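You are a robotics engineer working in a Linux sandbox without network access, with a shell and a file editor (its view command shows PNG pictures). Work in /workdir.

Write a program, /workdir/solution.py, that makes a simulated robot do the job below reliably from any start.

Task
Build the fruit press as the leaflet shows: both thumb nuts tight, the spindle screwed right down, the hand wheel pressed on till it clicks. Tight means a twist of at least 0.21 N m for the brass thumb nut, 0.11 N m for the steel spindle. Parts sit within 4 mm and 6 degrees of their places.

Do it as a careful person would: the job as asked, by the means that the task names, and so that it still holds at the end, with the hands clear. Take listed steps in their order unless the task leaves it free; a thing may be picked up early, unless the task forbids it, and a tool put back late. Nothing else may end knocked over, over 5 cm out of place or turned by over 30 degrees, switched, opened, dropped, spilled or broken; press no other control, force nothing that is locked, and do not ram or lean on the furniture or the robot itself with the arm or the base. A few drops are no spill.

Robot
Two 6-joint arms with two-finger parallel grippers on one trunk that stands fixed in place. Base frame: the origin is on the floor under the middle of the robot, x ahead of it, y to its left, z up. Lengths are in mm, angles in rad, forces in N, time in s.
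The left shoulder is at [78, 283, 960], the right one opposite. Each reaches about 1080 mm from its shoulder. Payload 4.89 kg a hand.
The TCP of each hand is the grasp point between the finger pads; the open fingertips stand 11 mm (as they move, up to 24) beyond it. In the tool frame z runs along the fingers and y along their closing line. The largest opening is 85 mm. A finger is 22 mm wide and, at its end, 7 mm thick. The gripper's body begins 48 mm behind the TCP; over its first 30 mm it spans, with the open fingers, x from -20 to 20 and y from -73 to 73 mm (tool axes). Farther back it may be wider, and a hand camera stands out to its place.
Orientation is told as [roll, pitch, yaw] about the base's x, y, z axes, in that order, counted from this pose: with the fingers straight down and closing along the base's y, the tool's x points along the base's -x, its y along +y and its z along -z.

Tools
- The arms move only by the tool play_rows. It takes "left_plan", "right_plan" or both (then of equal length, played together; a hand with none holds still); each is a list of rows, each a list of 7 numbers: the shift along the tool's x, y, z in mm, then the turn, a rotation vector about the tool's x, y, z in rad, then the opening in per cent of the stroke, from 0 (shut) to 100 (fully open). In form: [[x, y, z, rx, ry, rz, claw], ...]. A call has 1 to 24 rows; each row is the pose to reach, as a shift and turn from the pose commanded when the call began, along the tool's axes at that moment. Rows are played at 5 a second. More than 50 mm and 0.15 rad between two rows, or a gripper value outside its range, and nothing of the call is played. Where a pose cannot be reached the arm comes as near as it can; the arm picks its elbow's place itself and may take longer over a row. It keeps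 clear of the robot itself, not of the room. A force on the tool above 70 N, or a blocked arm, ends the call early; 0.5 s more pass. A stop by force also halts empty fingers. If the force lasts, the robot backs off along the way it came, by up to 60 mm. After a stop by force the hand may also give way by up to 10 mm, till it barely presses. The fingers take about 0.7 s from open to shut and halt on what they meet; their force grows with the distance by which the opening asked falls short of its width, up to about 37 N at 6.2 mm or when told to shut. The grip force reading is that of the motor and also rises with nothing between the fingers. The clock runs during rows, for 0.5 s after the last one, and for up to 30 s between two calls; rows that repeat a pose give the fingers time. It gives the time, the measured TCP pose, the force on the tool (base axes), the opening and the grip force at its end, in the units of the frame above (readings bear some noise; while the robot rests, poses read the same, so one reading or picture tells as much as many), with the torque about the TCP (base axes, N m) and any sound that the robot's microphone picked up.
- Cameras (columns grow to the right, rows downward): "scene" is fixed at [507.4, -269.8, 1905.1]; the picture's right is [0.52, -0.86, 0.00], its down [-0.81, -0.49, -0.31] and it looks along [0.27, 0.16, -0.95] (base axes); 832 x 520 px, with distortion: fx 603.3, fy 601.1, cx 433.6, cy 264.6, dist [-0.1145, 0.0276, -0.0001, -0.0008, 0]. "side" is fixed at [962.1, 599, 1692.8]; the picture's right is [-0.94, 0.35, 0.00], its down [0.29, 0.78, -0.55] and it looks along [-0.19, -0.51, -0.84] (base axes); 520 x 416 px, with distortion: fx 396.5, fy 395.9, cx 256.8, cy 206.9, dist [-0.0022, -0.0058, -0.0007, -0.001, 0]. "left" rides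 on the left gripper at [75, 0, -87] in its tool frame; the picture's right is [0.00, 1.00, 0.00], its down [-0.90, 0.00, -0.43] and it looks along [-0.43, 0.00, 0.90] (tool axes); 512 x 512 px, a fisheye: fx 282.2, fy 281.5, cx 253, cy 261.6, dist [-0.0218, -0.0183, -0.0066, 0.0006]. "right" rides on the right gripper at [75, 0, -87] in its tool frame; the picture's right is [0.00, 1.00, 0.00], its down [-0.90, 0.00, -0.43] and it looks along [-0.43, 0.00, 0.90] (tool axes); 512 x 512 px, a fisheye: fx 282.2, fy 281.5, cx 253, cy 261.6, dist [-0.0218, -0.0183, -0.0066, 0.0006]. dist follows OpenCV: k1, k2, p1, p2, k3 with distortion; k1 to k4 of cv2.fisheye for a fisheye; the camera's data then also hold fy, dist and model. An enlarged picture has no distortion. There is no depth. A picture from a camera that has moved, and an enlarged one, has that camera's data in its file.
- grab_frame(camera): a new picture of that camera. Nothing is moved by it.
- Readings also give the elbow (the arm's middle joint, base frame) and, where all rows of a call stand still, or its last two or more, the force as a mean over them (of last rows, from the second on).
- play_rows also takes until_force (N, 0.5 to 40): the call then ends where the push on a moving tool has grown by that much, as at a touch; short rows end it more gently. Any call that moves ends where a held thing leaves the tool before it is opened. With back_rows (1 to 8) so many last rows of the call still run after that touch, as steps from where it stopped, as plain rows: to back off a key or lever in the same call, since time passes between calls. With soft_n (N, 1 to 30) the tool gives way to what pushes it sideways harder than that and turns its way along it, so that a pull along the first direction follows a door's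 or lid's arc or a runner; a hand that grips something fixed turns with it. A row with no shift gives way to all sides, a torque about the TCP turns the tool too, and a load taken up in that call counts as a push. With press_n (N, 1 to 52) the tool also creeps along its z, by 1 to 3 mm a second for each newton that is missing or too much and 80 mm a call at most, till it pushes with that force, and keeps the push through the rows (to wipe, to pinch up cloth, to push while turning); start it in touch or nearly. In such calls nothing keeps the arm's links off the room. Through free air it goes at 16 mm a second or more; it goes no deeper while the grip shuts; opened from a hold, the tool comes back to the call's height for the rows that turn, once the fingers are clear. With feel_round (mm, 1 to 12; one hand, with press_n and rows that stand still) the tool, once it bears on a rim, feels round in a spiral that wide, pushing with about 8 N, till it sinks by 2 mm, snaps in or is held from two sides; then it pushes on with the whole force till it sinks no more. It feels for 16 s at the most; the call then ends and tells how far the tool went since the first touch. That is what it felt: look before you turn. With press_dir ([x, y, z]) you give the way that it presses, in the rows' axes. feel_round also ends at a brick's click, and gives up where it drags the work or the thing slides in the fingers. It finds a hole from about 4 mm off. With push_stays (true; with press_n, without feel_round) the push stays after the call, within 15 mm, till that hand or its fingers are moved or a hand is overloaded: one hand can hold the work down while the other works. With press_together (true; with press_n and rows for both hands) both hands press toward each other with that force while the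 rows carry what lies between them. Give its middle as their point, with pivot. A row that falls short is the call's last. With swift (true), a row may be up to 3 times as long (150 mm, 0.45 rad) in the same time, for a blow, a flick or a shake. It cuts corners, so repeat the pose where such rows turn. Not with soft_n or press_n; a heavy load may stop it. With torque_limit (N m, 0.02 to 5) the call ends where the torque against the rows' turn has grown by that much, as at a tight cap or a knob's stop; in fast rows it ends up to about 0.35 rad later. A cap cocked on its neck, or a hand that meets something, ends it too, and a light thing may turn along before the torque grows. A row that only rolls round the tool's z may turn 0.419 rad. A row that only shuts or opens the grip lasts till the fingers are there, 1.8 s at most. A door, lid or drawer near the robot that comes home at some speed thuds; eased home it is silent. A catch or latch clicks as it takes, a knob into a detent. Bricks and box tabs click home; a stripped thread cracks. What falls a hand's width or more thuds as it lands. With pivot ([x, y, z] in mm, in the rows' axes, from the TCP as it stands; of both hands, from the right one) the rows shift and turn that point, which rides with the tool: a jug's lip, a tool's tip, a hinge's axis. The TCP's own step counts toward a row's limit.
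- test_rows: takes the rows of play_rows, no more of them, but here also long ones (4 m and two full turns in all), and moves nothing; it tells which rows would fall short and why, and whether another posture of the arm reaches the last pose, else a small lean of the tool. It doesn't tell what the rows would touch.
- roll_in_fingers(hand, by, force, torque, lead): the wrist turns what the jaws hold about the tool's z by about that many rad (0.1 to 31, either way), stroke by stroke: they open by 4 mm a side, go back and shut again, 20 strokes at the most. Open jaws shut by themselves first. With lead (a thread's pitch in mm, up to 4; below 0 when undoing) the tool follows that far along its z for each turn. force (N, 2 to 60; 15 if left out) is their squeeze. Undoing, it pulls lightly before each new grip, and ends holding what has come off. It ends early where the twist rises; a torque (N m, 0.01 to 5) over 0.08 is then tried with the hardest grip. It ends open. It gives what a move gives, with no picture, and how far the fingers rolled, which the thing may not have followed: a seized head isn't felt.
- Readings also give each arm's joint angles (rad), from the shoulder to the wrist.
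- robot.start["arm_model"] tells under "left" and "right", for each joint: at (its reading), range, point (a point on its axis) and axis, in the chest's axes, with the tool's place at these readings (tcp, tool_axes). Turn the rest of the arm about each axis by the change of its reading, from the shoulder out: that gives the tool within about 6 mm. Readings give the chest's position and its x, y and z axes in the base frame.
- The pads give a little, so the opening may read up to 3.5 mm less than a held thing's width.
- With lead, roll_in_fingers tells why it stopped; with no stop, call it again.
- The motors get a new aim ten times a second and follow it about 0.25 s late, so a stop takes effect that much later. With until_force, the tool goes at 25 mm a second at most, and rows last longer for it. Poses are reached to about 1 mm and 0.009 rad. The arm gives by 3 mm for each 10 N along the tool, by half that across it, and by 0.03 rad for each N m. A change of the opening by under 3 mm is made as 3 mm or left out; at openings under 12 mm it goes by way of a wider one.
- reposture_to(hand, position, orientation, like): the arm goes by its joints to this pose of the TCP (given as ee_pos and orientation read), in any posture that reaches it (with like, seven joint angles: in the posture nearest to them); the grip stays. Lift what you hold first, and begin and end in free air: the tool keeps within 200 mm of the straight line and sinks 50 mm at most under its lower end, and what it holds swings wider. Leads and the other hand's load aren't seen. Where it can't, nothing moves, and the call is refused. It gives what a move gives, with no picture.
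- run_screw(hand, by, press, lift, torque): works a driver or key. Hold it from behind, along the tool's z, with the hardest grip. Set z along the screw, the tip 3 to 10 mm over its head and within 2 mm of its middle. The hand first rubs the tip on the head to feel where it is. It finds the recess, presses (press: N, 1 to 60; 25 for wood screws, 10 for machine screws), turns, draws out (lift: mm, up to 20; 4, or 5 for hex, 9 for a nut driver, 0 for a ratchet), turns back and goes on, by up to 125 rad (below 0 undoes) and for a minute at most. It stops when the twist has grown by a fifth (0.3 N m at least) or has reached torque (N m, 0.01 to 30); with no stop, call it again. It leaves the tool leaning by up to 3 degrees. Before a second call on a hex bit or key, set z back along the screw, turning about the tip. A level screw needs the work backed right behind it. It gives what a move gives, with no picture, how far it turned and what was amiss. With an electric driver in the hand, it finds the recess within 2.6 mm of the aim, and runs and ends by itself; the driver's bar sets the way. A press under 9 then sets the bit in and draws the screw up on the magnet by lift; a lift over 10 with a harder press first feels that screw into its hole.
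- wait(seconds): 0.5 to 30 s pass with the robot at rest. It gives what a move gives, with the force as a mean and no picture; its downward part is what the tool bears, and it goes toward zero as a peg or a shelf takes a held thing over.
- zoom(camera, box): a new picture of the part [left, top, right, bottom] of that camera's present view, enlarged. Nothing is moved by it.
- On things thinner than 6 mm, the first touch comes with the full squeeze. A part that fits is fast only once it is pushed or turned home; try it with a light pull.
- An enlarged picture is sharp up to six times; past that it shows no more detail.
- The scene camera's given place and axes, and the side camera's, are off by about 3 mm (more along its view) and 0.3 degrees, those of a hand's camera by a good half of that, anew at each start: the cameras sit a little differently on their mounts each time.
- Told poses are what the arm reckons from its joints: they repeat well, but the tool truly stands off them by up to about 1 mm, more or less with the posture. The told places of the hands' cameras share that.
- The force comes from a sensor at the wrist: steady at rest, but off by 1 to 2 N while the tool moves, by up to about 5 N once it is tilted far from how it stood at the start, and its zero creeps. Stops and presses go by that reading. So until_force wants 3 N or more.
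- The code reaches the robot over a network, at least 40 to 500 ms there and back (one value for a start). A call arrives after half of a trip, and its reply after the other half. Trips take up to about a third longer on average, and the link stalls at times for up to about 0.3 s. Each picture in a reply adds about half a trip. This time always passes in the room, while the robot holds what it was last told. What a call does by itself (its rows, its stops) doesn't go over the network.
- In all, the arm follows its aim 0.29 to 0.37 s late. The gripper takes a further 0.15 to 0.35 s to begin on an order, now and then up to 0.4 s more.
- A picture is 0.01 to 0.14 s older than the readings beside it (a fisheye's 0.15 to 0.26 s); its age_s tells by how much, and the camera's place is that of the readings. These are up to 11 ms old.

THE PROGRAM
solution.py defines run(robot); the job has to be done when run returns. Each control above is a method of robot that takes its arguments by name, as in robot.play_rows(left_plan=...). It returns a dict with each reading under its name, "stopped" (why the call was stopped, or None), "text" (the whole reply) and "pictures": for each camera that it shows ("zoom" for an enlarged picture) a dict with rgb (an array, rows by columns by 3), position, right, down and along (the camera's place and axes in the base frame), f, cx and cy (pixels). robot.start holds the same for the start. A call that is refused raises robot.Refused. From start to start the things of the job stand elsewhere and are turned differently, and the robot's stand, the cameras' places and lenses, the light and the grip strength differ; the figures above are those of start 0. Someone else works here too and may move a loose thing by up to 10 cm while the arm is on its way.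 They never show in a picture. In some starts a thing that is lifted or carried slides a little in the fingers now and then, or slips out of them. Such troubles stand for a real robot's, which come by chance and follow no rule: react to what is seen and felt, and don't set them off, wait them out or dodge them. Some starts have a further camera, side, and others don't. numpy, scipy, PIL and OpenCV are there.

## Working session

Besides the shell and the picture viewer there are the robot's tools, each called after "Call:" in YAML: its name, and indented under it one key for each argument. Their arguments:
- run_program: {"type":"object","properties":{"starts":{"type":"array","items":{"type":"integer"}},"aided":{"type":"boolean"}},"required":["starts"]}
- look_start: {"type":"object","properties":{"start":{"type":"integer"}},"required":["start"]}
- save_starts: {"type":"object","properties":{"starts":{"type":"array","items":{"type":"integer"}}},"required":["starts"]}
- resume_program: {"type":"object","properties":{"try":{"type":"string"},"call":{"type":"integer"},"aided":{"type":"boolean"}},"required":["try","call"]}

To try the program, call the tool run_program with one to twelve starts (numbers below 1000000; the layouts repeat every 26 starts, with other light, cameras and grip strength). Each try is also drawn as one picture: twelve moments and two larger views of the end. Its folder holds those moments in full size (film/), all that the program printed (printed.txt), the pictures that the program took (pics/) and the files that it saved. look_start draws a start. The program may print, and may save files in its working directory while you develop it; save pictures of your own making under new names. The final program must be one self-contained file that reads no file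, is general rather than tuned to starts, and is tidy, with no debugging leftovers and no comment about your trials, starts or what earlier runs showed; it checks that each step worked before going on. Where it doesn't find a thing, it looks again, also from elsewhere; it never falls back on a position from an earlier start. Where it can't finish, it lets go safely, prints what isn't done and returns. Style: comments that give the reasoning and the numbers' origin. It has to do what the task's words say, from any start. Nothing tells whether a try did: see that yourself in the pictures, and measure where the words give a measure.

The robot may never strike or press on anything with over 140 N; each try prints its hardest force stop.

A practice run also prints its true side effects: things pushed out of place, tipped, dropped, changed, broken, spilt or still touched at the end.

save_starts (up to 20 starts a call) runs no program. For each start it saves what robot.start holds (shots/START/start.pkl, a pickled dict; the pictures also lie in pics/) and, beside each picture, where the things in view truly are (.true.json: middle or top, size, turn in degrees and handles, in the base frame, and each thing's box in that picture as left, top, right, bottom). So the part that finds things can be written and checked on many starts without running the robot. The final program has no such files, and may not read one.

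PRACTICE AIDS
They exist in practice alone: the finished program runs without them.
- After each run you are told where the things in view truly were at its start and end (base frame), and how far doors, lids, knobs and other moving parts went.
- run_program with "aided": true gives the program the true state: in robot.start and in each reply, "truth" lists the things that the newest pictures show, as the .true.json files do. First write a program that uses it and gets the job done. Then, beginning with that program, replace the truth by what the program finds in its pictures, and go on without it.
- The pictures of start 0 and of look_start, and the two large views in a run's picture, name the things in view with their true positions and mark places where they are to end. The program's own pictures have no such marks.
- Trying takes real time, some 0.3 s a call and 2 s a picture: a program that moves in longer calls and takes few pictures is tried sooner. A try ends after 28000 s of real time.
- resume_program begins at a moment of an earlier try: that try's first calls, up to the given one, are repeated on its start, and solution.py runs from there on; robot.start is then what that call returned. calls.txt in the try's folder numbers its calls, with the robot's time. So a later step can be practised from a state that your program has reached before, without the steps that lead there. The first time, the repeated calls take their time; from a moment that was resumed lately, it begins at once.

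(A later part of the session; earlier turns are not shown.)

```bash
cd /workdir && cat src/80_job.py
```

```text
# ---------------------------------------------------------------- the job

@dataclasses.dataclass
class Joint:
    """How a part goes into its place."""
    kind: str
    place: np.ndarray       # its pose in the pan's frame; for a threaded part where the thread takes
    rise: float             # it is measured from this far above, where it is still 12 mm or more clear
    gauge: Thing = None     # the thing that it is measured against
    within: float = 130.0   # and how much of that, round the place
    aside: float = 0.0      # the look is taken from this far to the side, where the part hides the gauge
    run: float = 0.0        # how far it goes on down when it is screwed or pressed
    lead: float = 0.0       # a thread's pitch
    torque: float = 0.0     # and its twist: a third over the task's, well short of the pads' slipping at 0.45 N m
    along: tuple = ()       # the ways that the fingers may point, in the pan's frame, if they are not free
    part: Thing = None
    troubles: int = 0

    @property
    def done(self):
        return self.part is not None and self.part.fitted


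def leaflet_steps(bench):
    """The leaflet's steps 2 to 10. The staves go in round the side away from the spout first."""
    pan, ring, hoop, bar = (bench.one(kind) for kind in ("pan", "ring", "hoop", "bar"))
    slot = pose((SLOT_R, 0, FLOOR + SLOT_FLOOR), Z * np.pi / 2)
    staves = [Joint("stave", upright(0, 0, 0, k * np.pi / 4) @ slot, 28, ring) for k in range(8)]
    staves[4].along = unit(0.6 * Y - Z), unit(-0.8 * Y - Z)     # between a post and a neighbour the hand leans aside
    bar_top, spindle_seat = SHOULDER + BAR_H, SHOULDER + BUSH_H - COLLAR_LOW
    return [
        Joint("ring", pose(FLOOR * Z), 25, pan),
        *staves,
        Joint("hoop", pose((FLOOR + SLOT_FLOOR + STAVE_H + HOOP_ROOF - HOOP_H) * Z), 30, ring),
        Joint("plate", pose(BOSS * Z), 110, hoop),
        Joint("bar", pose(SHOULDER * Z), 50, pan, aside=26),
        *(Joint("nut", pose((x, 0, bar_top + 8)), 40, pan, 45, run=8, lead=1.5, torque=0.28, along=(-Z,))
          for x in (POST_X, -POST_X)),
        Joint("spindle", pose((spindle_seat + 12) * Z), 50, bar, 55, run=12, lead=3.0, torque=0.16, along=(-Z,)),
        Joint("wheel", pose((spindle_seat + COLLAR_TOP + 1.5) * Z), 36, bar, run=1.5, along=(-Z,)),
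    ]


STAY = (0 * Z, 0 * Z)       # the way of a pan that is left where it is


def pan_room(points, T, way):
    """The level room between each point and a pan at T, its spout included, along a way of shifts."""
    rooms = []
    for (start, end), (centre, radius) in itertools.product(zip(way, way[1:]), ((0 * Z, 104), (-115 * Y, 18))):
        arms, leg = (points - carry(T, centre) - start)[:, :2], (end - start)[:2]
        share = np.clip(arms @ leg / max(leg @ leg, 1e-9), 0, 1)
        rooms.append(length(arms - share[:, None] * leg) - radius)
    return np.min(rooms, 0)


def shelf_rests(thing):
    """The ways to put a part down on the table, best first, each with the turns worth trying."""
    if thing.kind == "nut" and thing.T[2, 2] < -0.7:
        # It is turned over by way of its edge, with its axis across the arm so that the hand gets at both faces.
        return [(RESTS["nut"][1], [np.pi / 2, -np.pi / 2]), (UPSIDE_DOWN, [0])]
    # A part that cannot be stood up from where it lies is laid with its top toward the robot, from where it can.
    standing = [(STANDING, [0, np.pi / 2] if thing.shape.period == np.pi else [0])] if thing.kind != "spindle" else []
    return standing + [(rest, [np.pi]) for rest in RESTS[thing.kind][:2] if rest is not STANDING and (thing.fallen or not standing)]


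class Job(Hands):
    def __init__(self, robot):
        super().__init__(robot)
        self.steps = []
        self.scene_error = None     # of the scene camera's places, as a hand's camera tells

    @property
    def pending(self):
        return [joint for joint in self.steps if not joint.done]

    def build(self):
        for arm in self.arms:
            arm.free_move(arm.parking)
            if not arm.calibrate():
                print(f"The {arm.side} camera could not be checked on its fingers; its told place is used.")
        self.bench.survey(self.overviews())
        self.steps = leaflet_steps(self.bench)
        self.work()

    def work(self):
        """Does the first step that is not done. After any trouble it clears its hands and takes stock."""
        troubled = False
        while self.pending:
            try:
                if troubled:
                    self.stand_clear()
                    self.bench.resurvey(self.overviews())
                if self.pending[0].kind == "ring":
                    self.ready_pan()
                self.fit(self.pending[0])
                troubled = False
                save_bench(self)
            except (Trouble, self.robot.Refused) as trouble:
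                note("TROUBLE", trouble)
                troubled, joint = True, (self.pending or self.steps)[0]
                joint.troubles += 1
                if joint.troubles > 7:
                    raise
                print(f"Taking stock: {trouble}.")

    def overviews(self):
        """Views of the table, each taken only when the earlier ones did not show everything."""
        view = enlarged(self.robot, "scene")
        if self.scene_error is not None:
            view.camera = shifted(view.camera, self.scene_error)
        yield view
        if "side" in self.robot.start["pictures"]:
            yield enlarged(self.robot, "side")
        if self.bench.table is not None:
            front = self.bench.table[:3, 3] - TABLE_HALF[0] * X
            for arm, out in itertools.product(self.arms, (150, 450)):
                below = front + arm.sign * out * Y
                self.travel(arm, arm.within_reach(pose(below + 360 * Z - 20 * X) @ tool_axes(0)))
                corners = np.c_[rectangle(110, 110), np.zeros(4)]
                yield arm.look([below + 220 * X + corner + corners for corner in corners], 20)

    def stand_clear(self):
        """Puts down what a hand still holds, and parks both."""
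        for arm in self.arms:
            if arm.held and arm.grips:
                self.put_aside(arm)
            elif arm.held or min(self.bench.clearance(arm, arm.aim, arm.gap)) < 8:
                self.let_go(arm)
        for arm in self.arms:
            self.travel(arm, arm.parking)

    def withdraw(self):
        """Ends with empty hands, clear of everything. If there is no better way, a load goes straight down."""
        for attempt in range(4):
            try:
                for arm in self.arms:
                    if attempt > 1 and arm.held:
                        arm.move(shifted(arm.aim, (TABLE_Z + 10 - arm.aim[2, 3]) * Z), mm=5, until_force=6)
                        self.let_go(arm)
                return self.stand_clear()
            except (Trouble, self.robot.Refused) as trouble:
                print(f"The hands are not yet clear: {trouble}.")

    # -- step 1: the pan, within both arms' reach

    def sight_pan(self):
        """Measures the pan from over its posts; gives the arm that looked."""
        pan = self.bench.one("pan")
        arm = self.hover(pan, 170)
        T = self.sight(arm, pan, [18, 18, 0, 0, 0, 0.12], level=True)
        if self.scene_error is None:        # the scene camera errs alike on all things
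            self.scene_error = (T - pan.T)[:3, 3]
            for thing in self.bench.things:
                thing.T = shifted(thing.T, self.scene_error)
            self.bench.table = shifted(self.bench.table, self.scene_error)
        self.bench.put(pan, T)
        return arm

    def strain(self, T):
        """How hard it is to reach all places on a pan at T. Where it may, a hand leans to reach farther."""
        total = 0.0
        for joint in self.pending:
            top = carry(T @ joint.place, (SHAPES[joint.kind].bounds[1][2] + 15) * Z)
            costs = []
            for arm in self.arms:
                fetch = max(reach_spare(arm, thing.middle) for thing in self.bench.loose(joint.kind))
                if not joint.along:
                    spare = reach_spare(arm, top + 30 * Z)
                    costs.append((max(0, 20 - spare) / 70) ** 2 + min(3, (max(0, 20 - fetch) / 70) ** 2))
                for along in joint.along:
                    spare = reach_spare(arm, top + (50 if joint.run else 10) * Z, T[:3, :3] @ along)
                    costs.append(min(4 * np.exp(-spare / 12), 30 - spare / 10) + 4 * (fetch < 15))
            total += min(costs)
        return total

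    def plan_pull(self):
        """The best way for the pan, of one or two straight pulls; None if it is best left where it is.

        Gives the way's shifts and, for its first pull, the parts in the way and the arm and pose that hook it.
        """
        bench, pan = self.bench, self.bench.one("pan")
        others = [thing for thing in bench.things if thing is not pan]
        outlines = [cv2.convexHull(np.float32(carry(thing.T, thing.shape.skin)[:, :2]))[:, 0] for thing in others]
        outlines = [np.linspace(outline, np.roll(outline, 1, 0), 7).reshape(-1, 2) for outline in outlines]
        points, starts = np.pad(np.vstack(outlines), ((0, 0), (0, 1))), np.cumsum([0, *map(len, outlines[:-1])])
        fixed = np.array([thing.kind not in PINCHES or thing.holder is not None for thing in others])
        needs = np.minimum(12, np.minimum.reduceat(pan_room(points, pan.T, STAY), starts) - 1)

        def rate(way):
            """A way's cost and what is in it. Racks, block and leaflet have to stay where they are."""
            rooms = np.minimum.reduceat(pan_room(points, pan.T, way), starts)
            blocks = rooms < needs
            cost = 3 * blocks.sum() + 4 * np.exp(-rooms[~blocks] / 10).sum() + NO_WAY * (blocks & fixed).any()
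            return cost + (length(np.diff(way, axis=0)) / 100 + 1.5).sum(), list(itertools.compress(others, blocks))

        limit = self.strain(pan.T) + rate(STAY)[0] - 2
        shifts = [np.array([x, y, 0.0]) for x in range(-390, 31, 15) for y in range(-300, 301, 15)]
        shifts = [s for s in shifts if length(s) > 25 and bench.on_table(pan.T[:3, 3] + s, 108) and rate([s, s])[0] < limit]
        ends = sorted((self.strain(shifted(pan.T, shift)), k) for k, shift in enumerate(shifts))
        ways = [(strain, [0 * Z, shifts[k]]) for strain, k in ends]
        ways += [(strain, [0 * Z, via, shifts[k]]) for strain, k in ends[:40:4] for via in shifts[::2]]
        for cost, way in sorted(((strain + rate(way)[0], way) for strain, way in ways), key=lambda pair: pair[0]):
            if cost >= limit:
                break
            hooks = (self.plan_hook(start, end, rate(way)[1]) for start, end in zip(way, way[1:]))
            first = next(hooks)
            if first and all(hooks):
                return way, rate(way[:2])[1], *first
        return None

    def plan_hook(self, start, end, but):
        """An arm and a pose, in the pan's frame, with the open fingers inside the rim that leads."""
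        bench, pan, shift = self.bench, self.bench.one("pan"), end - start
        for lean, sense, arm in itertools.product(np.radians([0, 10, 20, 30]), (1, -1), self.arms):
            facing = np.arctan2(*(-sense * shift)[1::-1])       # the camera may be on either side
            # The tips stand 62 mm from the middle, 14 short of the rim, their lowest corner on the floor.
            tips = carry(pan.T, (FLOOR + 11 * np.sin(lean)) * Z) + 62 * unit(shift)
            hook = back(pose(tips) @ tool_axes(facing, sense * lean), fingertip(FULL_GAP))
            down = [shifted(hook, up * Z) for up in (3.5, 20, 40, 60)]
            along = [shifted(hook, start + share * shift + up * Z) for share in np.linspace(0, 1, 8) for up in (0, 60)]
            others = [thing for thing in bench.things if thing is not pan]
            if (all(arm.spare(T) > 10 for T in along)
                    and all(min(bench.clearance(arm, T, FULL_GAP, others)) > 3 for T in down)
                    and all(min(bench.clearance(arm, T, FULL_GAP, [pan, *but])) > 8 for T in along)):
                return arm, inverse(pan.T) @ hook
        return None

    def ready_pan(self):
        """Pulls the pan nearer if need be. At 35 N it is too heavy for one hand's pinch, but it slides at 20 N."""
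        pan = self.bench.one("pan")
        self.sight_pan()
        for _ in range(7):
            pull = self.plan_pull()
            note("PULL", self.strain(pan.T), pull and (np.array(pull[0])[1:, :2].tolist(), [thing.kind for thing in pull[1]], pull[2].side, int(np.degrees(np.pi - tilt_of(pull[3])))))
            if pull is None:
                return
            way, blocking, arm, hook = pull
            for thing in blocking:
                self.inspect(thing)
                self.move_aside(thing, way)
            shift = way[1]
            arm.opening = FULL_GAP
            self.travel(arm, shifted(pan.T @ hook, 60 * Z))
            pan.T = self.sight(arm, pan, [8, 8, 0, 0, 0, 0.06])
            hook = pan.T @ hook
            arm.free_move(shifted(hook, 20 * Z), mm=12)
            arm.move(shifted(hook, 0.5 * Z), mm=3, until_force=5)
            start = arm.measured
            if start[2, 3] > hook[2, 3] + 4:
                raise Trouble("the fingers did not get down into the pan")
            # The fingers go 14 mm to meet the rim, and the arm gives by 6 more.
            stopped = arm.move(shifted(start, shift + 20 * unit(shift)), mm=6, until_force=40)
            note("pulled", stopped, arm.measured[:3, 3] - start[:3, 3], arm.force)
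            arm.free_move(shifted(arm.aim, -20 * unit(shift)), mm=4)
            pan.T = shifted(pan.T, (arm.aim - start)[:3, 3] * [1, 1, 0])
            arm.free_move(shifted(arm.aim, 60 * Z), mm=10)
            self.sight_pan()

    # -- stopovers

    def shelves(self, thing, arms, way=STAY):
        """Places to put a thing down, best first, each with what it would stand in.

        Places on the table are within the arms' reach, and clear of the pan and of its way.
        """
        bench = self.bench
        yield from bench.holes(thing)
        clutter = KDTree(np.vstack([carry(T, shape.skin)[:, :2] for shape, T in bench.shapes(thing)]))
        for rest, yaws in shelf_rests(thing):
            places = []
            for x, y, yaw in itertools.product(np.arange(-330, 100, 20), np.arange(-580, 581, 20), yaws):
                trial = Thing(thing.kind, bench.table @ upright(x, y, 0, yaw) @ rest)
                outline = carry(trial.T, thing.shape.skin[::7])
                if bench.on_table(outline, 15):
                    room = clutter.query(outline[:, :2], distance_upper_bound=90)[0].min()
                    if room > 15 and pan_room(outline, bench.one("pan").T, way).min() > 30:
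                        spare = min(reach_spare(arm, trial.middle + 60 * Z) for arm in arms)
                        room = min(room, 45 if rest is STANDING else 80)        # a low hand needs more
                        places.append((room + min(spare, 40) - apart(trial.T, thing.T) / 20, trial.T))
            for _, T in sorted(places, key=lambda place: -place[0])[:60:4]:
                yield T, None

    def set_down(self, arm, goal, holder):
        thing = arm.held
        goal = self.insert(arm, goal, Joint(thing.kind, goal, depth_in(holder) + 16, holder))
        self.let_go(arm)
        if tilt_of(goal) > 1:       # it may roll
            self.inspect(thing)
        else:
            self.confirm(arm, thing, goal, holder)

    def move_aside(self, thing, way=STAY, arms=None):
        """Moves a part out of the pan's way, or to where it can be taken the way it has to be."""
        arms = arms or [max(self.arms, key=lambda arm: reach_spare(arm, thing.middle))]
        for goal, holder in self.shelves(thing, arms, way):
            plan = plan_transfer(self.bench, self.arms, [thing], goal, depth_in(holder) + 16)
            if plan:
                note("PLAN aside", thing.kind, plan.arm.side, plan.grip.lean, plan.grip.width, plan.goal)
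                self.take(plan)
                return self.set_down(plan.arm, plan.goal, holder)
        thing.astray = True
        raise Trouble(f"no hand can get at the {thing.kind}")

    def put_aside(self, arm):
        """Puts down a load that did not go in, to take it afresh: on a free place, or where it came from."""
        thing = arm.held
        grip = types.SimpleNamespace(pose=inverse(arm.hold), width=arm.width)
        for goal, holder in self.shelves(thing, [arm]):
            rise = depth_in(holder) + 16
            goal = best_station(self.bench, arm, thing, goal, grip, rise, 40.0)[1]
            if goal is not None and plan_route(self.bench, arm, arm.aim, shifted(goal, rise * Z) @ grip.pose,
                                               arm.gap, thing, arm.hold):
                return self.set_down(arm, goal, holder)
        start, holder = thing.trip[0]
        self.set_down(arm, start, holder)

    # -- steps 2 to 10

    def plan(self, joint, things):
        """How one of the things gets to the joint, if need be after a stopover."""
        for _ in range(5):
            goal = self.bench.one("pan").T @ joint.place
            plan = plan_transfer(self.bench, self.arms, things, goal, joint.rise, square=joint.run > 0)
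            if plan:
                note("PLAN", joint.kind, plan.arm.side, plan.grip.lean, plan.grip.width)
                return plan
            self.move_aside(things[0], arms=self.arms)
        raise Trouble(f"no hand can bring the {joint.kind} to its place")

    def fit(self, joint):
        pan = self.bench.one("pan")
        if joint.kind == "hoop":
            self.check_staves()
        # A part that a broken-off attempt has left in the joint leaves no choice. Fallen ones go first, while
        # there is room for a low hand; then far ones, for a leaning hand wants room on the near side.
        things = sorted(self.bench.loose(joint.kind), key=lambda thing: (not thing.fallen, -thing.T[0, 3]))
        begun = [thing for thing in things if length((thing.T - pan.T @ joint.place)[:3, 3]) < 16]
        if not begun:
            self.inspect(things[0])
        plan = self.plan(joint, begun or things)
        arm, thing, on_pan = plan.arm, plan.thing, inverse(pan.T) @ plan.goal
        if begun and joint.lead:        # it is on its thread, and must not be pulled
            goal, thing.T = plan.goal, plan.start
            self.approach(arm, thing, plan.grip)
        else:
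            self.take(plan)
            goal = self.insert(arm, pan.T @ on_pan, joint)
            thing.T = upright(*(arm.measured @ arm.hold)[:3, 3], yaw_of(goal))
        goal, joint.part = shifted(goal, -joint.run * Z), thing
        if joint.lead:
            self.screw(arm, thing, plan.grip, joint, goal[2, 3])
        elif joint.run:
            self.press(arm)
        if joint.run:                   # the twist and the height, or the click, have shown that it is home
            thing.T, thing.holder, arm.held = goal, pan, None
        self.let_go(arm)
        if not joint.run:
            self.confirm(arm, thing, goal, pan)
            self.true_up(joint)

    def true_up(self, joint):
        """A stave that leans by under 3 degrees rights itself; one past that stays so, and would miss the hoop."""
        goal = self.bench.one("pan").T @ joint.place
        for tries_left in (2, 1, 0):
            if lean_of(joint.part.T, goal) < 0.035:
                return
            note("STRAIGHTEN", lean_of(joint.part.T, goal))
            if tries_left:
                self.straighten(joint.part, goal)
        joint.part.holder = None        # so that it is taken out and set in afresh
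        raise Trouble("a stave stays leaning in its slot")

    def check_staves(self):
        """Sees to it that all staves stand free and upright for the hoop."""
        pan, hoop = self.bench.one("pan"), self.bench.one("hoop")
        if apart(hoop.T, pan.T) < 100:      # it did not go down on them
            self.move_aside(hoop)
        arm = self.sight_pan()
        staves = [joint for joint in self.steps if joint.kind == "stave"]
        for joint in staves:
            self.confirm(arm, joint.part, pan.T @ joint.place, pan)
        for joint in staves:
            self.true_up(joint)


def run(robot):
    robot = spy(robot)
    job = Job(robot)
    try:
        job.build()
    except Exception as trouble:        # whatever it is, the hands must still let go and get clear
        note(__import__("traceback").format_exc())
        left = ", ".join(joint.kind for joint in job.pending) or "all parts"
        print(f"Not finished: {trouble}. Still to fit: {left}.")
    job.withdraw()
```

```bash
cd /workdir && cat dev/build.py dev/dbg.py dev/x7.py dev/ed.py dev/lib.py dev/lg.sh dev/lg2.sh dev/lg3.sh; ls runs | tail -30
```

```text
import glob,sys
src=''.join(open(f).read() for f in sorted(glob.glob('/workdir/src/*.py')))
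for extra in sys.argv[1:]: src+='\n\n'+open('/workdir/dev/'+extra).read()
open('/workdir/solution.py','w').write(src.rstrip('\n')+'\n')
import pickle as _pickle
_ROBOT=[None]; _N=[0]
def _fmt(x):
    if isinstance(x,np.ndarray) and x.shape==(4,4): return str(np.r_[x[:3,3],np.degrees(turn_of(x))].round(1).tolist())
    if isinstance(x,np.ndarray): return str(x.round(2).tolist())
    if isinstance(x,float): return '%.2f'%x
    return str(x)
def note(*a):
    with open('log.txt','a') as f: print('#%d'%_CALLS[0],*[_fmt(x) for x in a],file=f)
_CALLS=[0]
def keep(kind,view,shape,T,others,quality,was):
    _N[0]+=1
    if view.tool is None: note('scene',kind,quality,T); return
    d=inverse(was)@T
    note('see',_N[0],kind,quality,T,'d',np.r_[T[:3,3]-was[:3,3],np.degrees(turn_of(T@inverse(was)))].round(1),_true(kind,T))
    im=np.uint8(np.clip(view.rgb[:,:,::-1],0,255)).copy()
    for u in view.project(view.visible(shape,T,others)[0]):
        cv2.circle(im,tuple(np.int32(u*16)),13,(255,0,255),-1,cv2.LINE_AA,4)
    cv2.putText(im,'%d %s %.2f'%(_N[0],kind,quality),(4,22),0,0.8,(0,0,0),4); cv2.putText(im,'%d %s %.2f'%(_N[0],kind,quality),(4,22),0,0.8,(255,255,255),2)
    cv2.imwrite('v%03d.jpg'%_N[0],im)
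    _pickle.dump(dict(kind=kind,rgb=np.uint8(np.clip(view.rgb,0,255)),camera=view.camera,f=view.f,centre=view.centre,tool=view.tool,
        gap=[k for k,g in GRIPPERS.items() if view.blockers and g is view.blockers[0][0]],T=T,was=was,
        others=[([k for k in SHAPES if SHAPES[k] is s][0],t) for s,t in others]),open('v%03d.pkl'%_N[0],'wb'))
class _Spy:
    def __init__(self,robot): self._r=robot; self.start=robot.start; self.Refused=robot.Refused
    def __getattr__(self,name):
        f=getattr(self._r,name)
        def call(**k):
            _CALLS[0]+=1
            r=f(**k)
            if name=='zoom': _TRUTH[0]=r.get('truth')
            if r.get('stopped') and 'as much as was asked' not in r['stopped'] or name=='roll_in_fingers' or any(w in r['text'].lower() for w in ('sound','click','thud','crack','heard')):
                with open('texts.txt','a') as g: print('#%d'%_CALLS[0],name,{a:b for a,b in k.items() if 'plan' not in a},' | '.join(l for l in r['text'].split('\n') if not l.startswith(('left','right','chest'))),file=g)
            return r
        return call
def spy(robot): return _Spy(robot)
def save_bench(job):
    b=job.bench
    _pickle.dump(dict(table=b.table,things=[(t.kind,t.T,b.things.index(t.holder) if t.holder else None,t.astray) for t in b.things],
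        mounts=[a.mount for a in job.arms],sags=[a.sag for a in job.arms],aims=[a.aim for a in job.arms],
        parts=[b.things.index(j.part) if j.part else None for j in job.steps],err=job.scene_error,n=_N[0]),open('bench%d.pkl'%_CALLS[0],'wb'))
def load_bench(job,d):
    b=job.bench; b.table=d['table']
    for k,T,h,r in d['things']: b.add(k,T).astray=r
    for t,w in zip(b.things,d['things']): t.holder=None if w[2] is None else b.things[w[2]]
    for a,m,g in zip(job.arms,d['mounts'],d['sags']): a.mount=m; a.sag=g; a.aim=a.measured; a.adrift=True
    job.steps=leaflet_steps(b); job.scene_error=d['err']; _N[0]=d['n']
    for j,k in zip(job.steps,d['parts']): j.part=None if k is None else b.things[k]
_TRUTH=[None]
_NAMES=dict(pan='pan',ring='ring',stave='stave',hoop='hoop',plate='plate',bar='bar',nut='nut',spindle='spindle')
def _true(kind,T):
    c=carry(T,np.mean(SHAPES[kind].bounds,0))
    L=[t for t in _TRUTH[0] or [] if kind in _NAMES and t['name'].split()[-1]==kind]
    if not L: return ''
    t=min(L,key=lambda t:length(t['centre']-c)); e=(c-t['centre']).round().astype(int)
    return ('ERR%s'%e.tolist() if np.abs(e).max()>2 else '')+(' TILT%d'%t['tilt'] if t['tilt']>1 else '')
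# dev only: fault injection, the fingers open in mid-carry
_run=run
def run(robot):
    rng=np.random.default_rng(int(abs(robot.start['right_ee_pos'][0]*1000+robot.start['left_ee_pos'][1]*77)))
    plain=Arm.rows; take=Job.take; fit_=Job.fit
    drops={int(k):int(rng.integers(4,7)) for k in rng.choice(np.arange(1,9),3,replace=False)}
    drops.update({10:int(rng.integers(2,6)),12:int(rng.integers(3,6)),13:int(rng.integers(3,6))})
    def rows(self,poses):
        R=plain(self,poses); k=getattr(self,'drop',None)
        if k is not None:
            for r in R[max(k,0):]: r[6]=(self.width+8)/0.85
            self.drop=k-len(R) if k>len(R)-4 else None
        return R
    def fit2(self,joint):
        self.now=self.steps.index(joint) if False else [j is joint for j in self.steps].index(True); fit_(self,joint)
    def take2(self,plan):
        take(self,plan)
        k=getattr(self,'now',None)
        if k in drops and apart(plan.goal,self.bench.one('pan').T)<100:
            plan.arm.drop=drops.pop(k); note('INJECT',plan.thing.kind,plan.arm.drop)
    Arm.rows=rows; Job.take=take2; Job.fit=fit2
    _run(robot)
def sub(p,*pairs):
    p='/workdir/src/'+p; s=open(p).read()
    for a,b in pairs:
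        assert s.count(a)==1,(p,a,s.count(a))
        s=s.replace(a,b)
    open(p,'w').write(s)
def between(p,a,b,new):
    p='/workdir/src/'+p; s=open(p).read(); i=s.index(a); j=s.index(b,i) if b else len(s)
    open(p,'w').write(s[:i]+new+s[j:])
import glob, sys, pickle, time, json
import numpy as np, cv2
np.set_printoptions(suppress=True,precision=2,linewidth=200)
for f in sorted(glob.glob('/workdir/src/*.py')): exec(compile(open(f).read(),f,'exec'))
sys.path.insert(0,'/workdir/dev')
from mont import mont
def vz(z,mount=None):
    v=View(z['rgb'],camera_pose(z),z['f'],(z['cx'],z['cy'])); v.tool=v.camera@inverse(CAMERA)
    if mount is not None: v.camera=v.tool@mount
    return v
def overlay(v,items,k=1.0,txt=None):
    im=cv2.resize(np.uint8(np.clip(v.rgb[:,:,::-1],0,255)),None,fx=k,fy=k,interpolation=cv2.INTER_CUBIC)
    for j,it in enumerate(items):
        P=it if isinstance(it,np.ndarray) else v.visible(*it)[0]
        for u in v.project(P):
            if np.abs(u).max()<9000: cv2.circle(im,tuple(np.int32(((u+.5)*k-.5)*16)),13,[(0,255,255),(255,0,255),(255,255,0),(0,0,255)][j%4],-1,cv2.LINE_AA,4)
    if txt: cv2.putText(im,txt,(4,18),0,0.6,(0,0,0),3); cv2.putText(im,txt,(4,18),0,0.6,(255,255,255),1)
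    return im
def six(T): return np.r_[T[:3,3],np.degrees(turn_of(T))]
def hv(d):
    v=View(d['rgb'],d['camera'],d['f'],d['centre']); v.tool=d['tool']; v.blockers=[(gripper_shape(d['gap']),v.tool)]; return v
def scene(s):
    f=glob.glob(f'/workdir/runs/*_start{s}/scene.pkl')
    if f:
        D=pickle.load(open(f[0],'rb')); return View(D['rgb'],D['camera'],D['f'],D['centre'],np.float32(D['known']))
    return stitch(pickle.load(open(f'/workdir/runs/008_start{s}/data.pkl','rb'))['tiles'])
def note(*a): pass
def keep(*a,**k): pass
def world(s):
    b=Bench(); b.table,W=pickle.load(open(f'/workdir/dbg/world{s}.pkl','rb'))
    for k,T,h in W: b.add(k,T,None if h is None else b.things[h])
    return b
class FakeRobot:
    def __init__(self,s): self.start=pickle.load(open(f'/workdir/shots/{s}/start.pkl','rb'))
def kept(run,n):
    d=pickle.load(open(glob.glob(f'/workdir/runs/{run:03d}_*/v{n:03d}.pkl' if isinstance(run,int) else f'/workdir/runs/{run}/v{n:03d}.pkl')[0],'rb'))
    v=View(d['rgb'],d['camera'],d['f'],d['centre']); v.tool=d['tool']; v.blockers=[(gripper_shape(g),v.tool) for g in d['gap']]
    return v,SHAPES[d['kind']],d['T'],[(SHAPES[k],t) for k,t in d['others']],d['was']
def loadjob(run,s,call):
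    ns=dict(globals()); exec(open('/workdir/dev/dbg.py').read(),ns)
    d=pickle.load(open(f'/workdir/runs/{run:03d}_start{s}/bench{call}.pkl','rb'))
    job=Job(FakeRobot(s)); ns['load_bench'](job,d)
    for a,T in zip(job.arms,d['aims']): a.aim=T
    return job
def runscene(run,after=0,camera_z=1800):
    """stitched scene (or side, camera_z=0) view of a run: first group of fixed-camera zooms after that call"""
    P=[]
    for f in sorted(glob.glob(f'/workdir/runs/{run}/pics/*_zoom.json')):
        if int(f.split('/')[-1].split('_')[0])<=after: continue
        d=json.load(open(f))
        if d['position'][2]>1500 and (not P or d['position']==P[0]['position']):
            d['rgb']=cv2.imread(f[:-4]+'png')[:,:,::-1].copy(); P.append(d)
        elif P: break
    return stitch(P)
#!/bin/bash
# lg.sh run start [sed range]
f=/workdir/runs/$(printf %03d $1)_start$2/log.txt
grep -v ' find ' $f | sed -e 's/stopped in row \([0-9]*\) ([a-z]* hand): the force on the tool changed.*tool got/TOUCH/' -e 's/the twist at the wrist rose to the torque asked for/TIGHT/' -e 's/, /,/g' -e 's/-0\.0\b/0/g' -e 's/\.0\b//g' | sed -n "${3:-1,\$}p"
#!/bin/bash
# lg2.sh run start [lines]: from first INJECT on, with finds
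f=/workdir/runs/$(printf %03d $1)_start$2/log.txt
sed -n '/INJECT/,$p' $f | grep -v ' cost \| see [0-9]* ring\|^ \|scene \(pan\|hoop\|bar\|wheel\|plate\|block\|nut\|spindle\|rack\)' | sed -e 's/stopped in row \([0-9]*\) ([a-z]* hand): the force on the tool changed.*tool got/TOUCH/' -e 's/, /,/g' -e 's/-0\.0\b/0/g' -e 's/\.0\b//g' -e 's/\([0-9][0-9]\)\.[0-9]\([],]\)/\1\2/g' | sed -n "${3:-1,\$}p"
#!/bin/bash
dev/lg2.sh $1 $2 | grep -v 'scene stave\|find rack\|lost \[\]\|lowered' | awk '/find stave/{f=$0;next} /see .* stave/{ if (f!="" && substr(f,1,4)!=substr($0,1,4)) print f; f=""} {print}' | sed -e 's/ d \[[^]]*\]//' -e 's/TROUBLE the/!!/' -e 's/ stave / /' | sed -n "${3:-1,\$}p"
025_start85
025_start86
025_start87
025_start92
025_start93
025_start97
026_start104
026_start105
026_start106
026_start107
026_start108
026_start109
026_start110
026_start111
026_start114
026_start115
026_start116
026_start117
027_start130
027_start131
027_start132
027_start133
027_start134
027_start135
027_start136
027_start137
027_start138
027_start139
027_start140
027_start141
```

```bash
cd /workdir && cat dev/t44.py dev/t45.py dev/dr.py; diff src_v4/50_bench.py src/50_bench.py
```

```text
exec(open('/workdir/dev/dr.py').read())
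mode=sys.argv[1]
for f in sorted(glob.glob('/workdir/runs/026*/%s*.pkl'%mode)):
    v,b,d=loadv(f)
    alltrue=[np.array(eval(l[l.index('['):l.index(']')+1])) for l in open(f.rsplit('/',1)[0]+'/log.txt') if 'TRUE oak' in l]
    gone=[s for s in b.all('stave') if s.astray and min(length(s.middle-u) for u in alltrue)>9]
    if mode=='close':
        if 'stave' not in d['target']['name']: continue
        b.things=[t for t in b.things if (not t.astray or t.kind=='stave') and t not in gone[1:]]
        c=np.array(d['target']['centre']); t0=time.time(); mid=c[:2]+[7,-5]
        T,q,h=b.find_again(v,gone[0],gone[:1],mid-40,mid+40)
        print(f.split('/')[3][-3:],c,d['target']['tilt'],'q%.2f %s t%.0f'%(q,(carry(T,47.5*Z)-c).round(0),np.degrees(tilt_of(T))),h and h.kind,'%.0fs'%(time.time()-t0),flush=True)
    else:
        t0=time.time(); was=[t for t in b.things if t.astray]
        try: b.resurvey([v])
        except Trouble as e: print(e)
        true=[(l.split('[')[0].split()[-1],np.array(eval(l[l.index('['):l.index(']')+1])),l.split()[-1]) for l in open(f.rsplit('/',1)[0]+'/log.txt') if 'TRUE' in l]
        o=[]
        for t in was:
            L=[(length(t.middle-u),u,tl) for k,u,tl in true if k==t.kind]
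            if L:
                e,u,tl=min(L,key=lambda x:x[0])
                if e>6 or float(tl)>3: o.append('%s e%.0f t%.0f/%s%s'%(t.kind,e,np.degrees(tilt_of(t.T)),tl,'H' if t.holder else ''))
        print(f.split('/')[3][-3:],o,'%.0fs'%(time.time()-t0),flush=True)
exec(open('/workdir/dev/lib.py').read())
# offline: a fallen part anywhere near its place, at its step.  t45.py kind seed run:start...
kind=sys.argv[1]; rng=np.random.default_rng(int(sys.argv[2]))
for run,s in [r.split(':') for r in sys.argv[3:]]:
  s=int(s); calls=sorted(int(f.split('bench')[1][:-4]) for f in glob.glob(f'/workdir/runs/{int(run):03d}_start{s}/bench*.pkl'))
  ns=dict(globals()); exec(open('/workdir/dev/dbg.py').read(),ns)
  D=[pickle.load(open(f'/workdir/runs/{int(run):03d}_start{s}/bench{c}.pkl','rb')) for c in calls]
  for k in range(3):
    step={'nut':12+k%2,'plate':10,'stave':8}[kind]
    d=([d for d in D if d['parts'][step] is None] or [None])[-1]
    job=Job(FakeRobot(s%26)); ns['load_bench'](job,d); b=job.bench; pan=b.one('pan'); out=[]; t0=time.time(); C=[0]
    sp=b.loose(kind)[0]; m=sp.middle.copy()
    while True:
        rest={'nut':UPSIDE_DOWN,'plate':RESTS['plate'][1],'stave':RESTS['stave'][rng.integers(0,2)]}[kind]
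        p=m[:2]+heading(rng.uniform(0,7))[:2]*rng.uniform(0,100); sp.T=upright(*p,TABLE_Z,rng.uniform(0,6.28))@rest; sp.holder=None
        P=carry(sp.T,sp.shape.skin)
        if b.on_table(P,10) and min(sh.distance(carry(inverse(T),P),30) for sh,T in b.shapes(sp))>3: break
    out.append('%d %s %.0f'%(step,p.round(),np.degrees(np.arctan2(sp.T[1,2],sp.T[0,2]))))
    def note(*a):
        if a[0]=='cost': C[0]=a[1]
    def tag(p): return f'{p.arm.side[0]}{int(round(np.degrees(p.grip.lean)))}w{p.grip.width}'+(f'c{C[0]:.0f}' if C[0]>5 else '')
    def take(p): job.last=p
    def set_down(arm,goal,holder): job.last.thing.T=goal; job.last.thing.holder=holder; out.append(('HOLE-' if holder else 'PUT%s t%.0f-'%(job.last.thing.middle[:2].round(),np.degrees(tilt_of(goal))))+tag(job.last))
    job.take=take; job.set_down=set_down
    try: out.append(tag(job.plan(job.steps[step],[sp])))
    except Trouble as e: out.append('FAIL '+str(e))
    print(s,' '.join(out),'%.0fs'%(time.time()-t0),flush=True)
exec(open('/workdir/dev/lib.py').read())
def loadv(f):
    d=pickle.load(open(f,'rb')); v=View(d['rgb'],d['camera'],d['f'],d['centre'],np.float32(d['known'])); v.tool=d['tool']
    if v.tool is not None: v.blockers=[(gripper_shape(FULL_GAP),v.tool)]
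    b=Bench(); b.table=d['table']
    for k,T,h,r in d['things']: b.add(k,T).astray=r
    for t,w in zip(b.things,d['things']): t.holder=None if w[2] is None else b.things[w[2]]
    return v,b,d
5,9c5,22
< # The ways a part can rest on a flat top, each with the middle of its footprint at the origin.
< STANDING = np.eye(4)
< # The spindle lies level on its collar, or tipped by 13 degrees on the collar's edge and its tip.
< RESTS = {"spindle": [pose((-SPINDLE_H / 2, 0, COLLAR_R), Y * np.pi / 2), pose((-32, 0, 4.1), Y * np.radians(77))],
<          "stave": [pose((0, STAVE_H / 2, 4), X * np.pi / 2), pose((-STAVE_H / 2, 0, 15), Y * np.pi / 2), STANDING]}
---
> def resting(kind, degrees, spin=0.0, height=0.0):
>     """A part spun about its axis and tipped toward x, its lowest point at a height over the origin."""
>     T = pose(turn=np.radians(degrees) * Y) @ pose(turn=spin * Z)
>     points = carry(T, SHAPES[kind].edges[:, :3])
>     return shifted(T, height * Z - np.r_[(points.min(0) + points.max(0))[:2] / 2, points[:, 2].min()])
> 
> 
> # The ways that parts rest on a flat top, the likeliest first; all others only stand. The spindle lies on its
> # collar, or on the collar's edge and its tip; the plate on its disc's edge and its stem. A stave may lie with
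> # one end on something, or with both.
> STANDING, UPSIDE_DOWN = np.eye(4), resting("nut", 180)
> RESTS = collections.defaultdict(lambda: [STANDING], {
>     "spindle": [resting("spindle", 90), resting("spindle", 77)],
>     "plate": [STANDING, resting("plate", 109)],
>     "nut": [STANDING, resting("nut", 90)],
>     "stave": [resting("stave", 90, np.pi / 2), resting("stave", 90), STANDING, resting("stave", 72, np.pi / 2),
>               resting("stave", 72, np.pi / 2, RACK_H), resting("stave", 50, np.pi / 2, RACK_H / 2)],
> })
19a33
>         self.dropped = False    # it has slipped out of the fingers
26a41,45
>     def fallen(self):
>         """Whether it lies, or may: a dropped stave or nut comes to rest in ways that look alike from afar."""
>         return tilt_of(self.T) > 0.2 or self.dropped and self.kind in ("stave", "nut")
> 
>     @property
69c88
<         turn = min(0.15, 4 * cell / reach) if shape.period or rest[2, 2] < 0.9 else 0
---
>         turn = min(0.15, 4 * cell / reach) if shape.period or rest is not STANDING else 0
72,74c91,92
<             shown = len(view.visible(shape, T)[0]) / len(shape.outline(carry(inverse(T), view.eye))[0])
<             # A few edges fit by chance; so do the poorer matches of the coarse search.
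<             best = best_of([best, (T, quality * min(1, shown + 0.4) - 0.02 * rank)])
---
>             # The poorer matches of the coarse search, and the less likely rests, more often fit by chance.
>             best = best_of([best, (T, quality * view.weight(shape, T) - 0.02 * rank - 0.05 * (rest is not rests[0]))])
123,124c141,142
<     def find(self, view, kind, but=()):
<         """The likeliest pose of one more thing of this kind on the table, and the share of its edges that show."""
---
>     def region(self, view):
>         """The corners of the part of the table that a view covers."""
126,128c144,152
<         if view.tool is not None:       # a hand's view covers only what is below it
<             low, high = np.maximum(low, view.eye[:2] - 300), np.minimum(high, view.eye[:2] + 380)
<         view = view.without(self.shapes(*but) + view.blockers + [(SHAPES["table"], self.table)])
---
>         if view.tool is None:
>             return low, high
>         return np.maximum(low, view.eye[:2] - 300), np.minimum(high, view.eye[:2] + 380)
> 
>     def blanked(self, view, but):
>         return view.without(self.shapes(*but) + view.blockers + [(SHAPES["table"], self.table)])
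> 
>     def find(self, view, kind, rests, low, high, but=()):
>         """The likeliest pose of one more thing of this kind on the table, and the share of its edges that show."""
130,131c154,155
<         cell = {"print": 4.0, "pan": 4.0}.get(kind, 2.0)
<         T, quality = search(view, SHAPES[kind], RESTS.get(kind, [STANDING]), low, high, yaws, cell)
---
>         cell = 1.0 if max(high - low) < 100 else {"print": 4.0, "pan": 4.0}.get(kind, 2.0)
>         T, quality = search(self.blanked(view, but), SHAPES[kind], rests, low, high, yaws, cell)
134a159,201
>     def find_stave(self, view, low, high, but):
>         """As find, for a fallen stave. It may lean on things or stand on a rack, so it is fitted in all six ways."""
>         shape, others = SHAPES["stave"], self.shapes(*but)
>         view = self.blanked(view, [*but, *self.all("rack"), self.one("pan")])
> 
>         def rated(T, quality):
>             """Less for a pose that floats, or that cuts into something."""
>             skin = carry(T, shape.skin)
>             room = min(skin[:, 2].min() - TABLE_Z, *(other.distance(carry(inverse(at), skin), 9) for other, at in others))
>             return T, quality * view.weight(shape, T, others) - 0.04 * max(0, abs(room) - 2)
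> 
>         found = [rated(*fit(view, shape, T, [6, 6, 0, 0, 0, 0.15], pose(carry(T, STAVE_H / 2 * Z)), others))
>                  for rest in RESTS["stave"] for T in spot(view, shape, rest, low, high, count=4)]
>         for rack, slot, lean in itertools.product(self.all("rack"), RACK_SLOTS, (-0.36, -0.18, 0, 0.18, 0.36)):
>             stood = rack.T @ slot @ pose(turn=lean * X)
>             if (np.abs(stood[:2, 3] - (low + high) / 2) < (high - low) / 2 + 40).all():
>                 on_top = shifted(stood, (RACK_H - slot[2, 3] + 4 * abs(lean)) * Z)
>                 found.append(rated(*fit(view, shape, on_top, [16, 21, 0, 0.09, 0, 0.2], others=others)))
>                 if abs(lean) < 0.2:
>                     found.append(rated(*fit(view, shape, stood, [2, 2, 0, 0.09, 0, 0.03], others=others)))
>         for T, quality in sorted(found, key=lambda pair: -pair[1])[:8]:
>             for scale in (1, 0.5, 0.3):     # it is least sure along the line of sight
>                 frame = pose(carry(T, STAVE_H / 2 * Z))
>                 along = unit(frame[:3, 3] - view.eye)
>                 across = unit(np.cross(view.camera[:3, 1], along))
>                 frame[:3, :3] = np.c_[across, np.cross(along, across), along]
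>                 T, quality = fit(view, shape, T, scale * np.array([3, 3, 14, 0.2, 0.2, 0.08]), frame, others)
>             found.append(rated(T, quality - 0.05))
>         note("find stave", *best_of(found))
>         return best_of(found)
> 
>     def find_again(self, view, thing, lost, low, high):
>         """As find, for a known thing that may have fallen; also gives the holder that it then stands in."""
>         if thing.kind == "stave":
>             T, quality = self.find_stave(view, low, high, lost)
>             T = max(alike(thing.shape, T), key=lambda T: T[2, 2])
>             return T, quality, next((rack for hole, rack in self.holes(thing) if length((T - hole)[:3, 3]) < 6), None)
>         contents = [other for other in self.things if other.holder is thing]
>         T, quality = self.find(view, thing.kind, RESTS[thing.kind], low, high, lost + contents)
>         if T is not None and contents:      # of the poses that look alike, this one keeps them in the right holes
>             T = max(alike(thing.shape, T), key=lambda T: (T * thing.T)[:3, :3].sum())
>         return T, quality, None
> 
159c226
<         T, quality = self.find(view, kind)
---
>         T, quality = self.find(view, kind, RESTS[kind][:1], *self.region(view))
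206c273
<         T, quality = self.find(view, thing.kind, lost + [other for other in self.things if other.holder is thing])
---
>         T, quality, holder = self.find_again(view, thing, lost, *self.region(view))
208,209c275,276
<             # Of the poses that look alike, the one nearest its old one keeps what stands in it in the right holes.
<             matches.append((quality, max(alike(thing.shape, T), key=lambda T: (T * thing.T)[:3, :3].sum()), None))
---
>             # So many poses are tried for a stave that one of them has to be clearly better than a known place.
>             matches.append((quality - 0.1 * (thing.kind == "stave" and quality > FOUND + 0.1), T, holder))
```

```bash
cd /workdir && for s in 134 136 138; do echo == $s; dev/lg3.sh 27 $s | cut -c1-150 | head -34; done
```

```text
== 134
#95 INJECT 6
#98 !! slipped out of the fingers
#112 lost ['stave']
#126 see 37 0.51 [908,141,762,12,10,177] ERR[-15,0,14] TILT6
#126 PLAN left 0.52 8
#128 see 38 0.46 [903,143,762,-6.6,8,-3.3] ERR[-20,1,14] TILT6
#131 gripped 0.00 [0.4,-0.3,0.1]
#131 !! fingers shut to 0 mm on the stave
#146 see 54 0.42 [921,147,759,-0.2,9,168] ERR[-8,5,11] TILT6
#148 see 55 0.48 [907,179,755,71,67,-71] ERR[-25,-15,-40] TILT6
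#148 PLAN left 0.26 8
#150 see 56 0.36 [929,152,748,-0.1,0,-2.7] ERR[0,5,0] TILT6
#150 !! does not show where it should be
#164 see 78 0.51 [921,146,760,0.4,9.3,174] ERR[-8,4,12] TILT6
#164 PLAN left 0.26 8
#166 see 79 0.52 [916,144,760,-6.1,0.2,-4.8] ERR[-13,3,12] TILT6
#169 gripped 8.10 [0.2,-0.2,-0.2]
#174 see 80 0.58 [830,-72,802,2.3,2.3,-91] ERR[-1,26,1] TILT16
#181 see 82 0.45 [830,-80,806,0,0.1,-93] ERR[1,27,0] TILT19
#240 !! stops 13 mm short of its place
#243 see 84 0.33 [802,119,774,-0.8,0.8,-1.3] ERR[-31,-1,-3] TILT23
#244 see 85 rack 0.87 [804,140,740,0,0,178] 
#250 see 86 0.38 [802,125,735,3.8,0,-3.6] ERR[-9,1,6] TILT90
#250 !! sits 14.3 mm off its place
#263 see 110 0.42 [917,155,740,1.3,124,125] ERR[70,55,-3] TILT90
#265 see 111 0.52 [921,223,763,72,-0.9,-1.2] ERR[-7,78,-17]
#265 PLAN left -0.26 8
#267 see 112 0.85 [806,202,748,0,0,-1.5] 
#270 gripped 8.10 [-0.4,0.3,0.3]
#275 see 113 0.83 [829,-80,806,-0.2,0.1,85] 
#282 see 115 0.87 [829,-81,779,2.4,2.3,85]  TILT3
#282 STRAIGHTEN 0.05
#288 see 116 0.84 [829,-80,779,2.4,2.4,85]  TILT3
#290 touch TOUCH -0.69 [1.4,-0.2,2] [-5.11,0.28,0.14]
== 136
#95 INJECT 6
#97 !! slipped out of the fingers
#114 see 36 0.79 [823,-19,744,63,78,78]  TILT90
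#114 PLAN left 0.26 8
#118 see 37 0.84 [872,164,748,0,0,4.2] 
#121 gripped 8.20 [-0.2,0.5,0.3]
#125 see 38 0.84 [840,-101,807,0.1,-0.1,-42] 
#132 see 40 0.83 [839,-102,778,-0.1,0.1,-42] 
#137 see 41 0.75 [823,-20,744,63,78,78]  TILT90
#137 PLAN left 0.79 8
#141 see 42 0.84 [761,62,748,-0.1,0,2.3] 
#144 gripped 8.20 [-1.5,1,1.1]
#148 see 43 0.89 [804,-89,807,-0.2,-0.1,2.6] 
#155 see 45 0.92 [803,-89,778,-0.1,0,2.4] 
#160 see 46 0.78 [822,-20,744,63,78,78]  TILT90
#160 PLAN right 0.26 8
#162 see 47 0.82 [760,104,748,0,0,2.1] 
#165 gripped 8.20 [-0.4,-0.2,0.9]
#166 INJECT 5
#168 !! slipped out of the fingers
#184 see 69 0.81 [822,-20,744,63,78,78]  TILT90
#184 PLAN right 0.26 8
#186 see 70 0.81 [758,146,748,0,0,2.1] 
#189 gripped 8.20 [-0.3,0,1.2]
#193 see 71 0.77 [768,-106,806,-0.2,0.1,47] 
#200 see 73 0.89 [769,-105,779,0.1,0,47] 
#203 see 74 0.81 [823,-20,744,63,78,78]  TILT90
#203 TROUBLE no hand can get at the stave
#218 see 97 0.82 [822,-19,744,63,78,78]  TILT90
#218 TROUBLE no hand can get at the stave
#233 see 120 0.81 [822,-20,744,63,78,78]  TILT90
#233 TROUBLE no hand can get at the stave
#248 see 143 0.83 [823,-20,744,63,78,78]  TILT90
#248 TROUBLE no hand can get at the stave
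== 138
#77 INJECT 4
#79 !! slipped out of the fingers
#94 see 28 0.46 [796,151,744,89,4.3,4.3] ERR[-11,-19,-51]
#94 PLAN right 0.26 8
#98 see 29 0.84 [812,123,748,0.1,0,5.3] 
#101 gripped 8.00 [-0.3,-0.3,0.3]
#105 see 30 0.86 [840,-180,807,-0.1,0,35] 
#112 see 32 0.89 [841,-180,779,0,0.1,36] 
#116 see 33 0.58 [814,83,761,0.7,0.3,3.2] ERR[-1,2,13]
#116 PLAN right -0.26 8
#120 see 34 0.40 [817,82,761,-0.5,1.1,-176] ERR[2,1,13]
#123 gripped 8.00 [-0.3,-0.4,-0.3]
#128 see 35 0.88 [860,-147,794,0,0.8,81] 
#135 see 37 0.92 [861,-147,779,-0.1,0,81] 
#135 PLAN left 0.26 8
#140 see 38 0.91 [940,145,748,0.1,0,21] 
#143 gripped 8.00 [-1.2,-0.2,0.2]
#144 INJECT 6
#147 !! slipped out of the fingers
#163 see 56 0.47 [796,151,744,89,4.2,4.2] ERR[-7,-60,-51]
#163 PLAN left 0.26 8
#165 see 57 0.86 [924,184,748,0,0,21] 
#168 gripped 8.00 [-0.6,-0.3,0.9]
#173 see 58 0.88 [852,-109,806,0.1,-0.1,-53] 
#180 see 60 0.89 [852,-109,779,0,0.1,-54] 
#182 see 61 0.46 [797,151,744,89,4.2,4.2] ERR[-7,-60,-51]
#182 PLAN left 0.79 8
#184 see 62 0.88 [956,106,748,0.1,0,20] 
#187 gripped 8.00 [-1.6,0.3,0.2]
#191 see 63 0.91 [818,-88,807,0.5,0,-9] 
#198 see 65 0.91 [819,-90,807,0,-0.4,-8.9] 
#205 see 67 0.93 [819,-90,779,0.2,-0.2,-9.1] 
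#207 see 68 0.45 [796,151,744,89,4.2,4.2] ERR[-7,-61,-51]
#207 PLAN left 0.26 8
```

```bash
cd /workdir && cat dev/vm.py; grep -n "see 5[456]\|see 3[78]" runs/027_start134/log.txt | cut -c1-200; python3 dev/vm.py 027_start134 420 3 37 38 54 55 56 79; ls runs/027_start134 | head -30
```

```text
import sys,cv2,glob,numpy as np
# vm.py run size cols n n n ...
d=sorted(glob.glob(f'/workdir/runs/{int(sys.argv[1]):03d}_*'))[0] if sys.argv[1].isdigit() else '/workdir/runs/'+sys.argv[1]
size=int(sys.argv[2]); cols=int(sys.argv[3]); ims=[]
for n in sys.argv[4:]:
    im=cv2.imread(f'{d}/v{int(n):03d}.jpg' if n.isdigit() else f'{d}/{n}'); k=size/max(im.shape[:2]); im=cv2.resize(im,None,fx=k,fy=k,interpolation=cv2.INTER_AREA)
    c=np.zeros((size,size,3),np.uint8); c[:im.shape[0],:im.shape[1]]=im[:size,:size]; ims.append(c)
while len(ims)%cols: ims.append(ims[0]*0)
cv2.imwrite('/workdir/dbg/m.png',np.vstack([np.hstack(ims[i:i+cols]) for i in range(0,len(ims),cols)]))
76:#126 see 37 stave 0.51 [908.1, 141.8, 762.1, 12.2, 10.4, 177.1] d [-9.3, 22.8, 3.1, 4.4, 7.4, 3.6] ERR[-15, 0, 14] TILT6
79:#128 see 38 stave 0.46 [903.4, 143.1, 762.1, -6.6, 8.0, -3.3] d [-4.7, 1.4, 0.0, -0.0, 0.0, -1.2] ERR[-20, 1, 14] TILT6
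100:#146 see 54 stave 0.42 [921.9, 147.1, 759.1, -0.2, 9.0, 168.3] d [-9.4, -38.4, -2.0, -27.5, 2.5, -5.0] ERR[-8, 5, 11] TILT6
102:#148 see 55 stave 0.48 [907.1, 179.6, 755.0, 71.5, 67.8, -71.5] d [-24.1, -5.9, -6.1, 47.5, -83.5, 55.2] ERR[-25, -15, -40] TILT6
105:#150 see 56 stave 0.36 [929.9, 152.0, 748.0, -0.1, 0.0, -2.7] d [-1.5, 7.7, -0.0, -0.1, 0.0, 0.7] ERR[0, 5, 0] TILT6
bench294.pkl
bench342.pkl
bench362.pkl
bench49.pkl
bench68.pkl
bench87.pkl
calls.txt
film
film.png
log.txt
pics
printed.txt
solution.py
texts.txt
v001.jpg
v001.pkl
v002.jpg
v002.pkl
v003.jpg
v003.pkl
v004.jpg
v004.pkl
v005.jpg
v005.pkl
v006.jpg
v006.pkl
v007.jpg
v007.pkl
v008.jpg
v008.pkl
```

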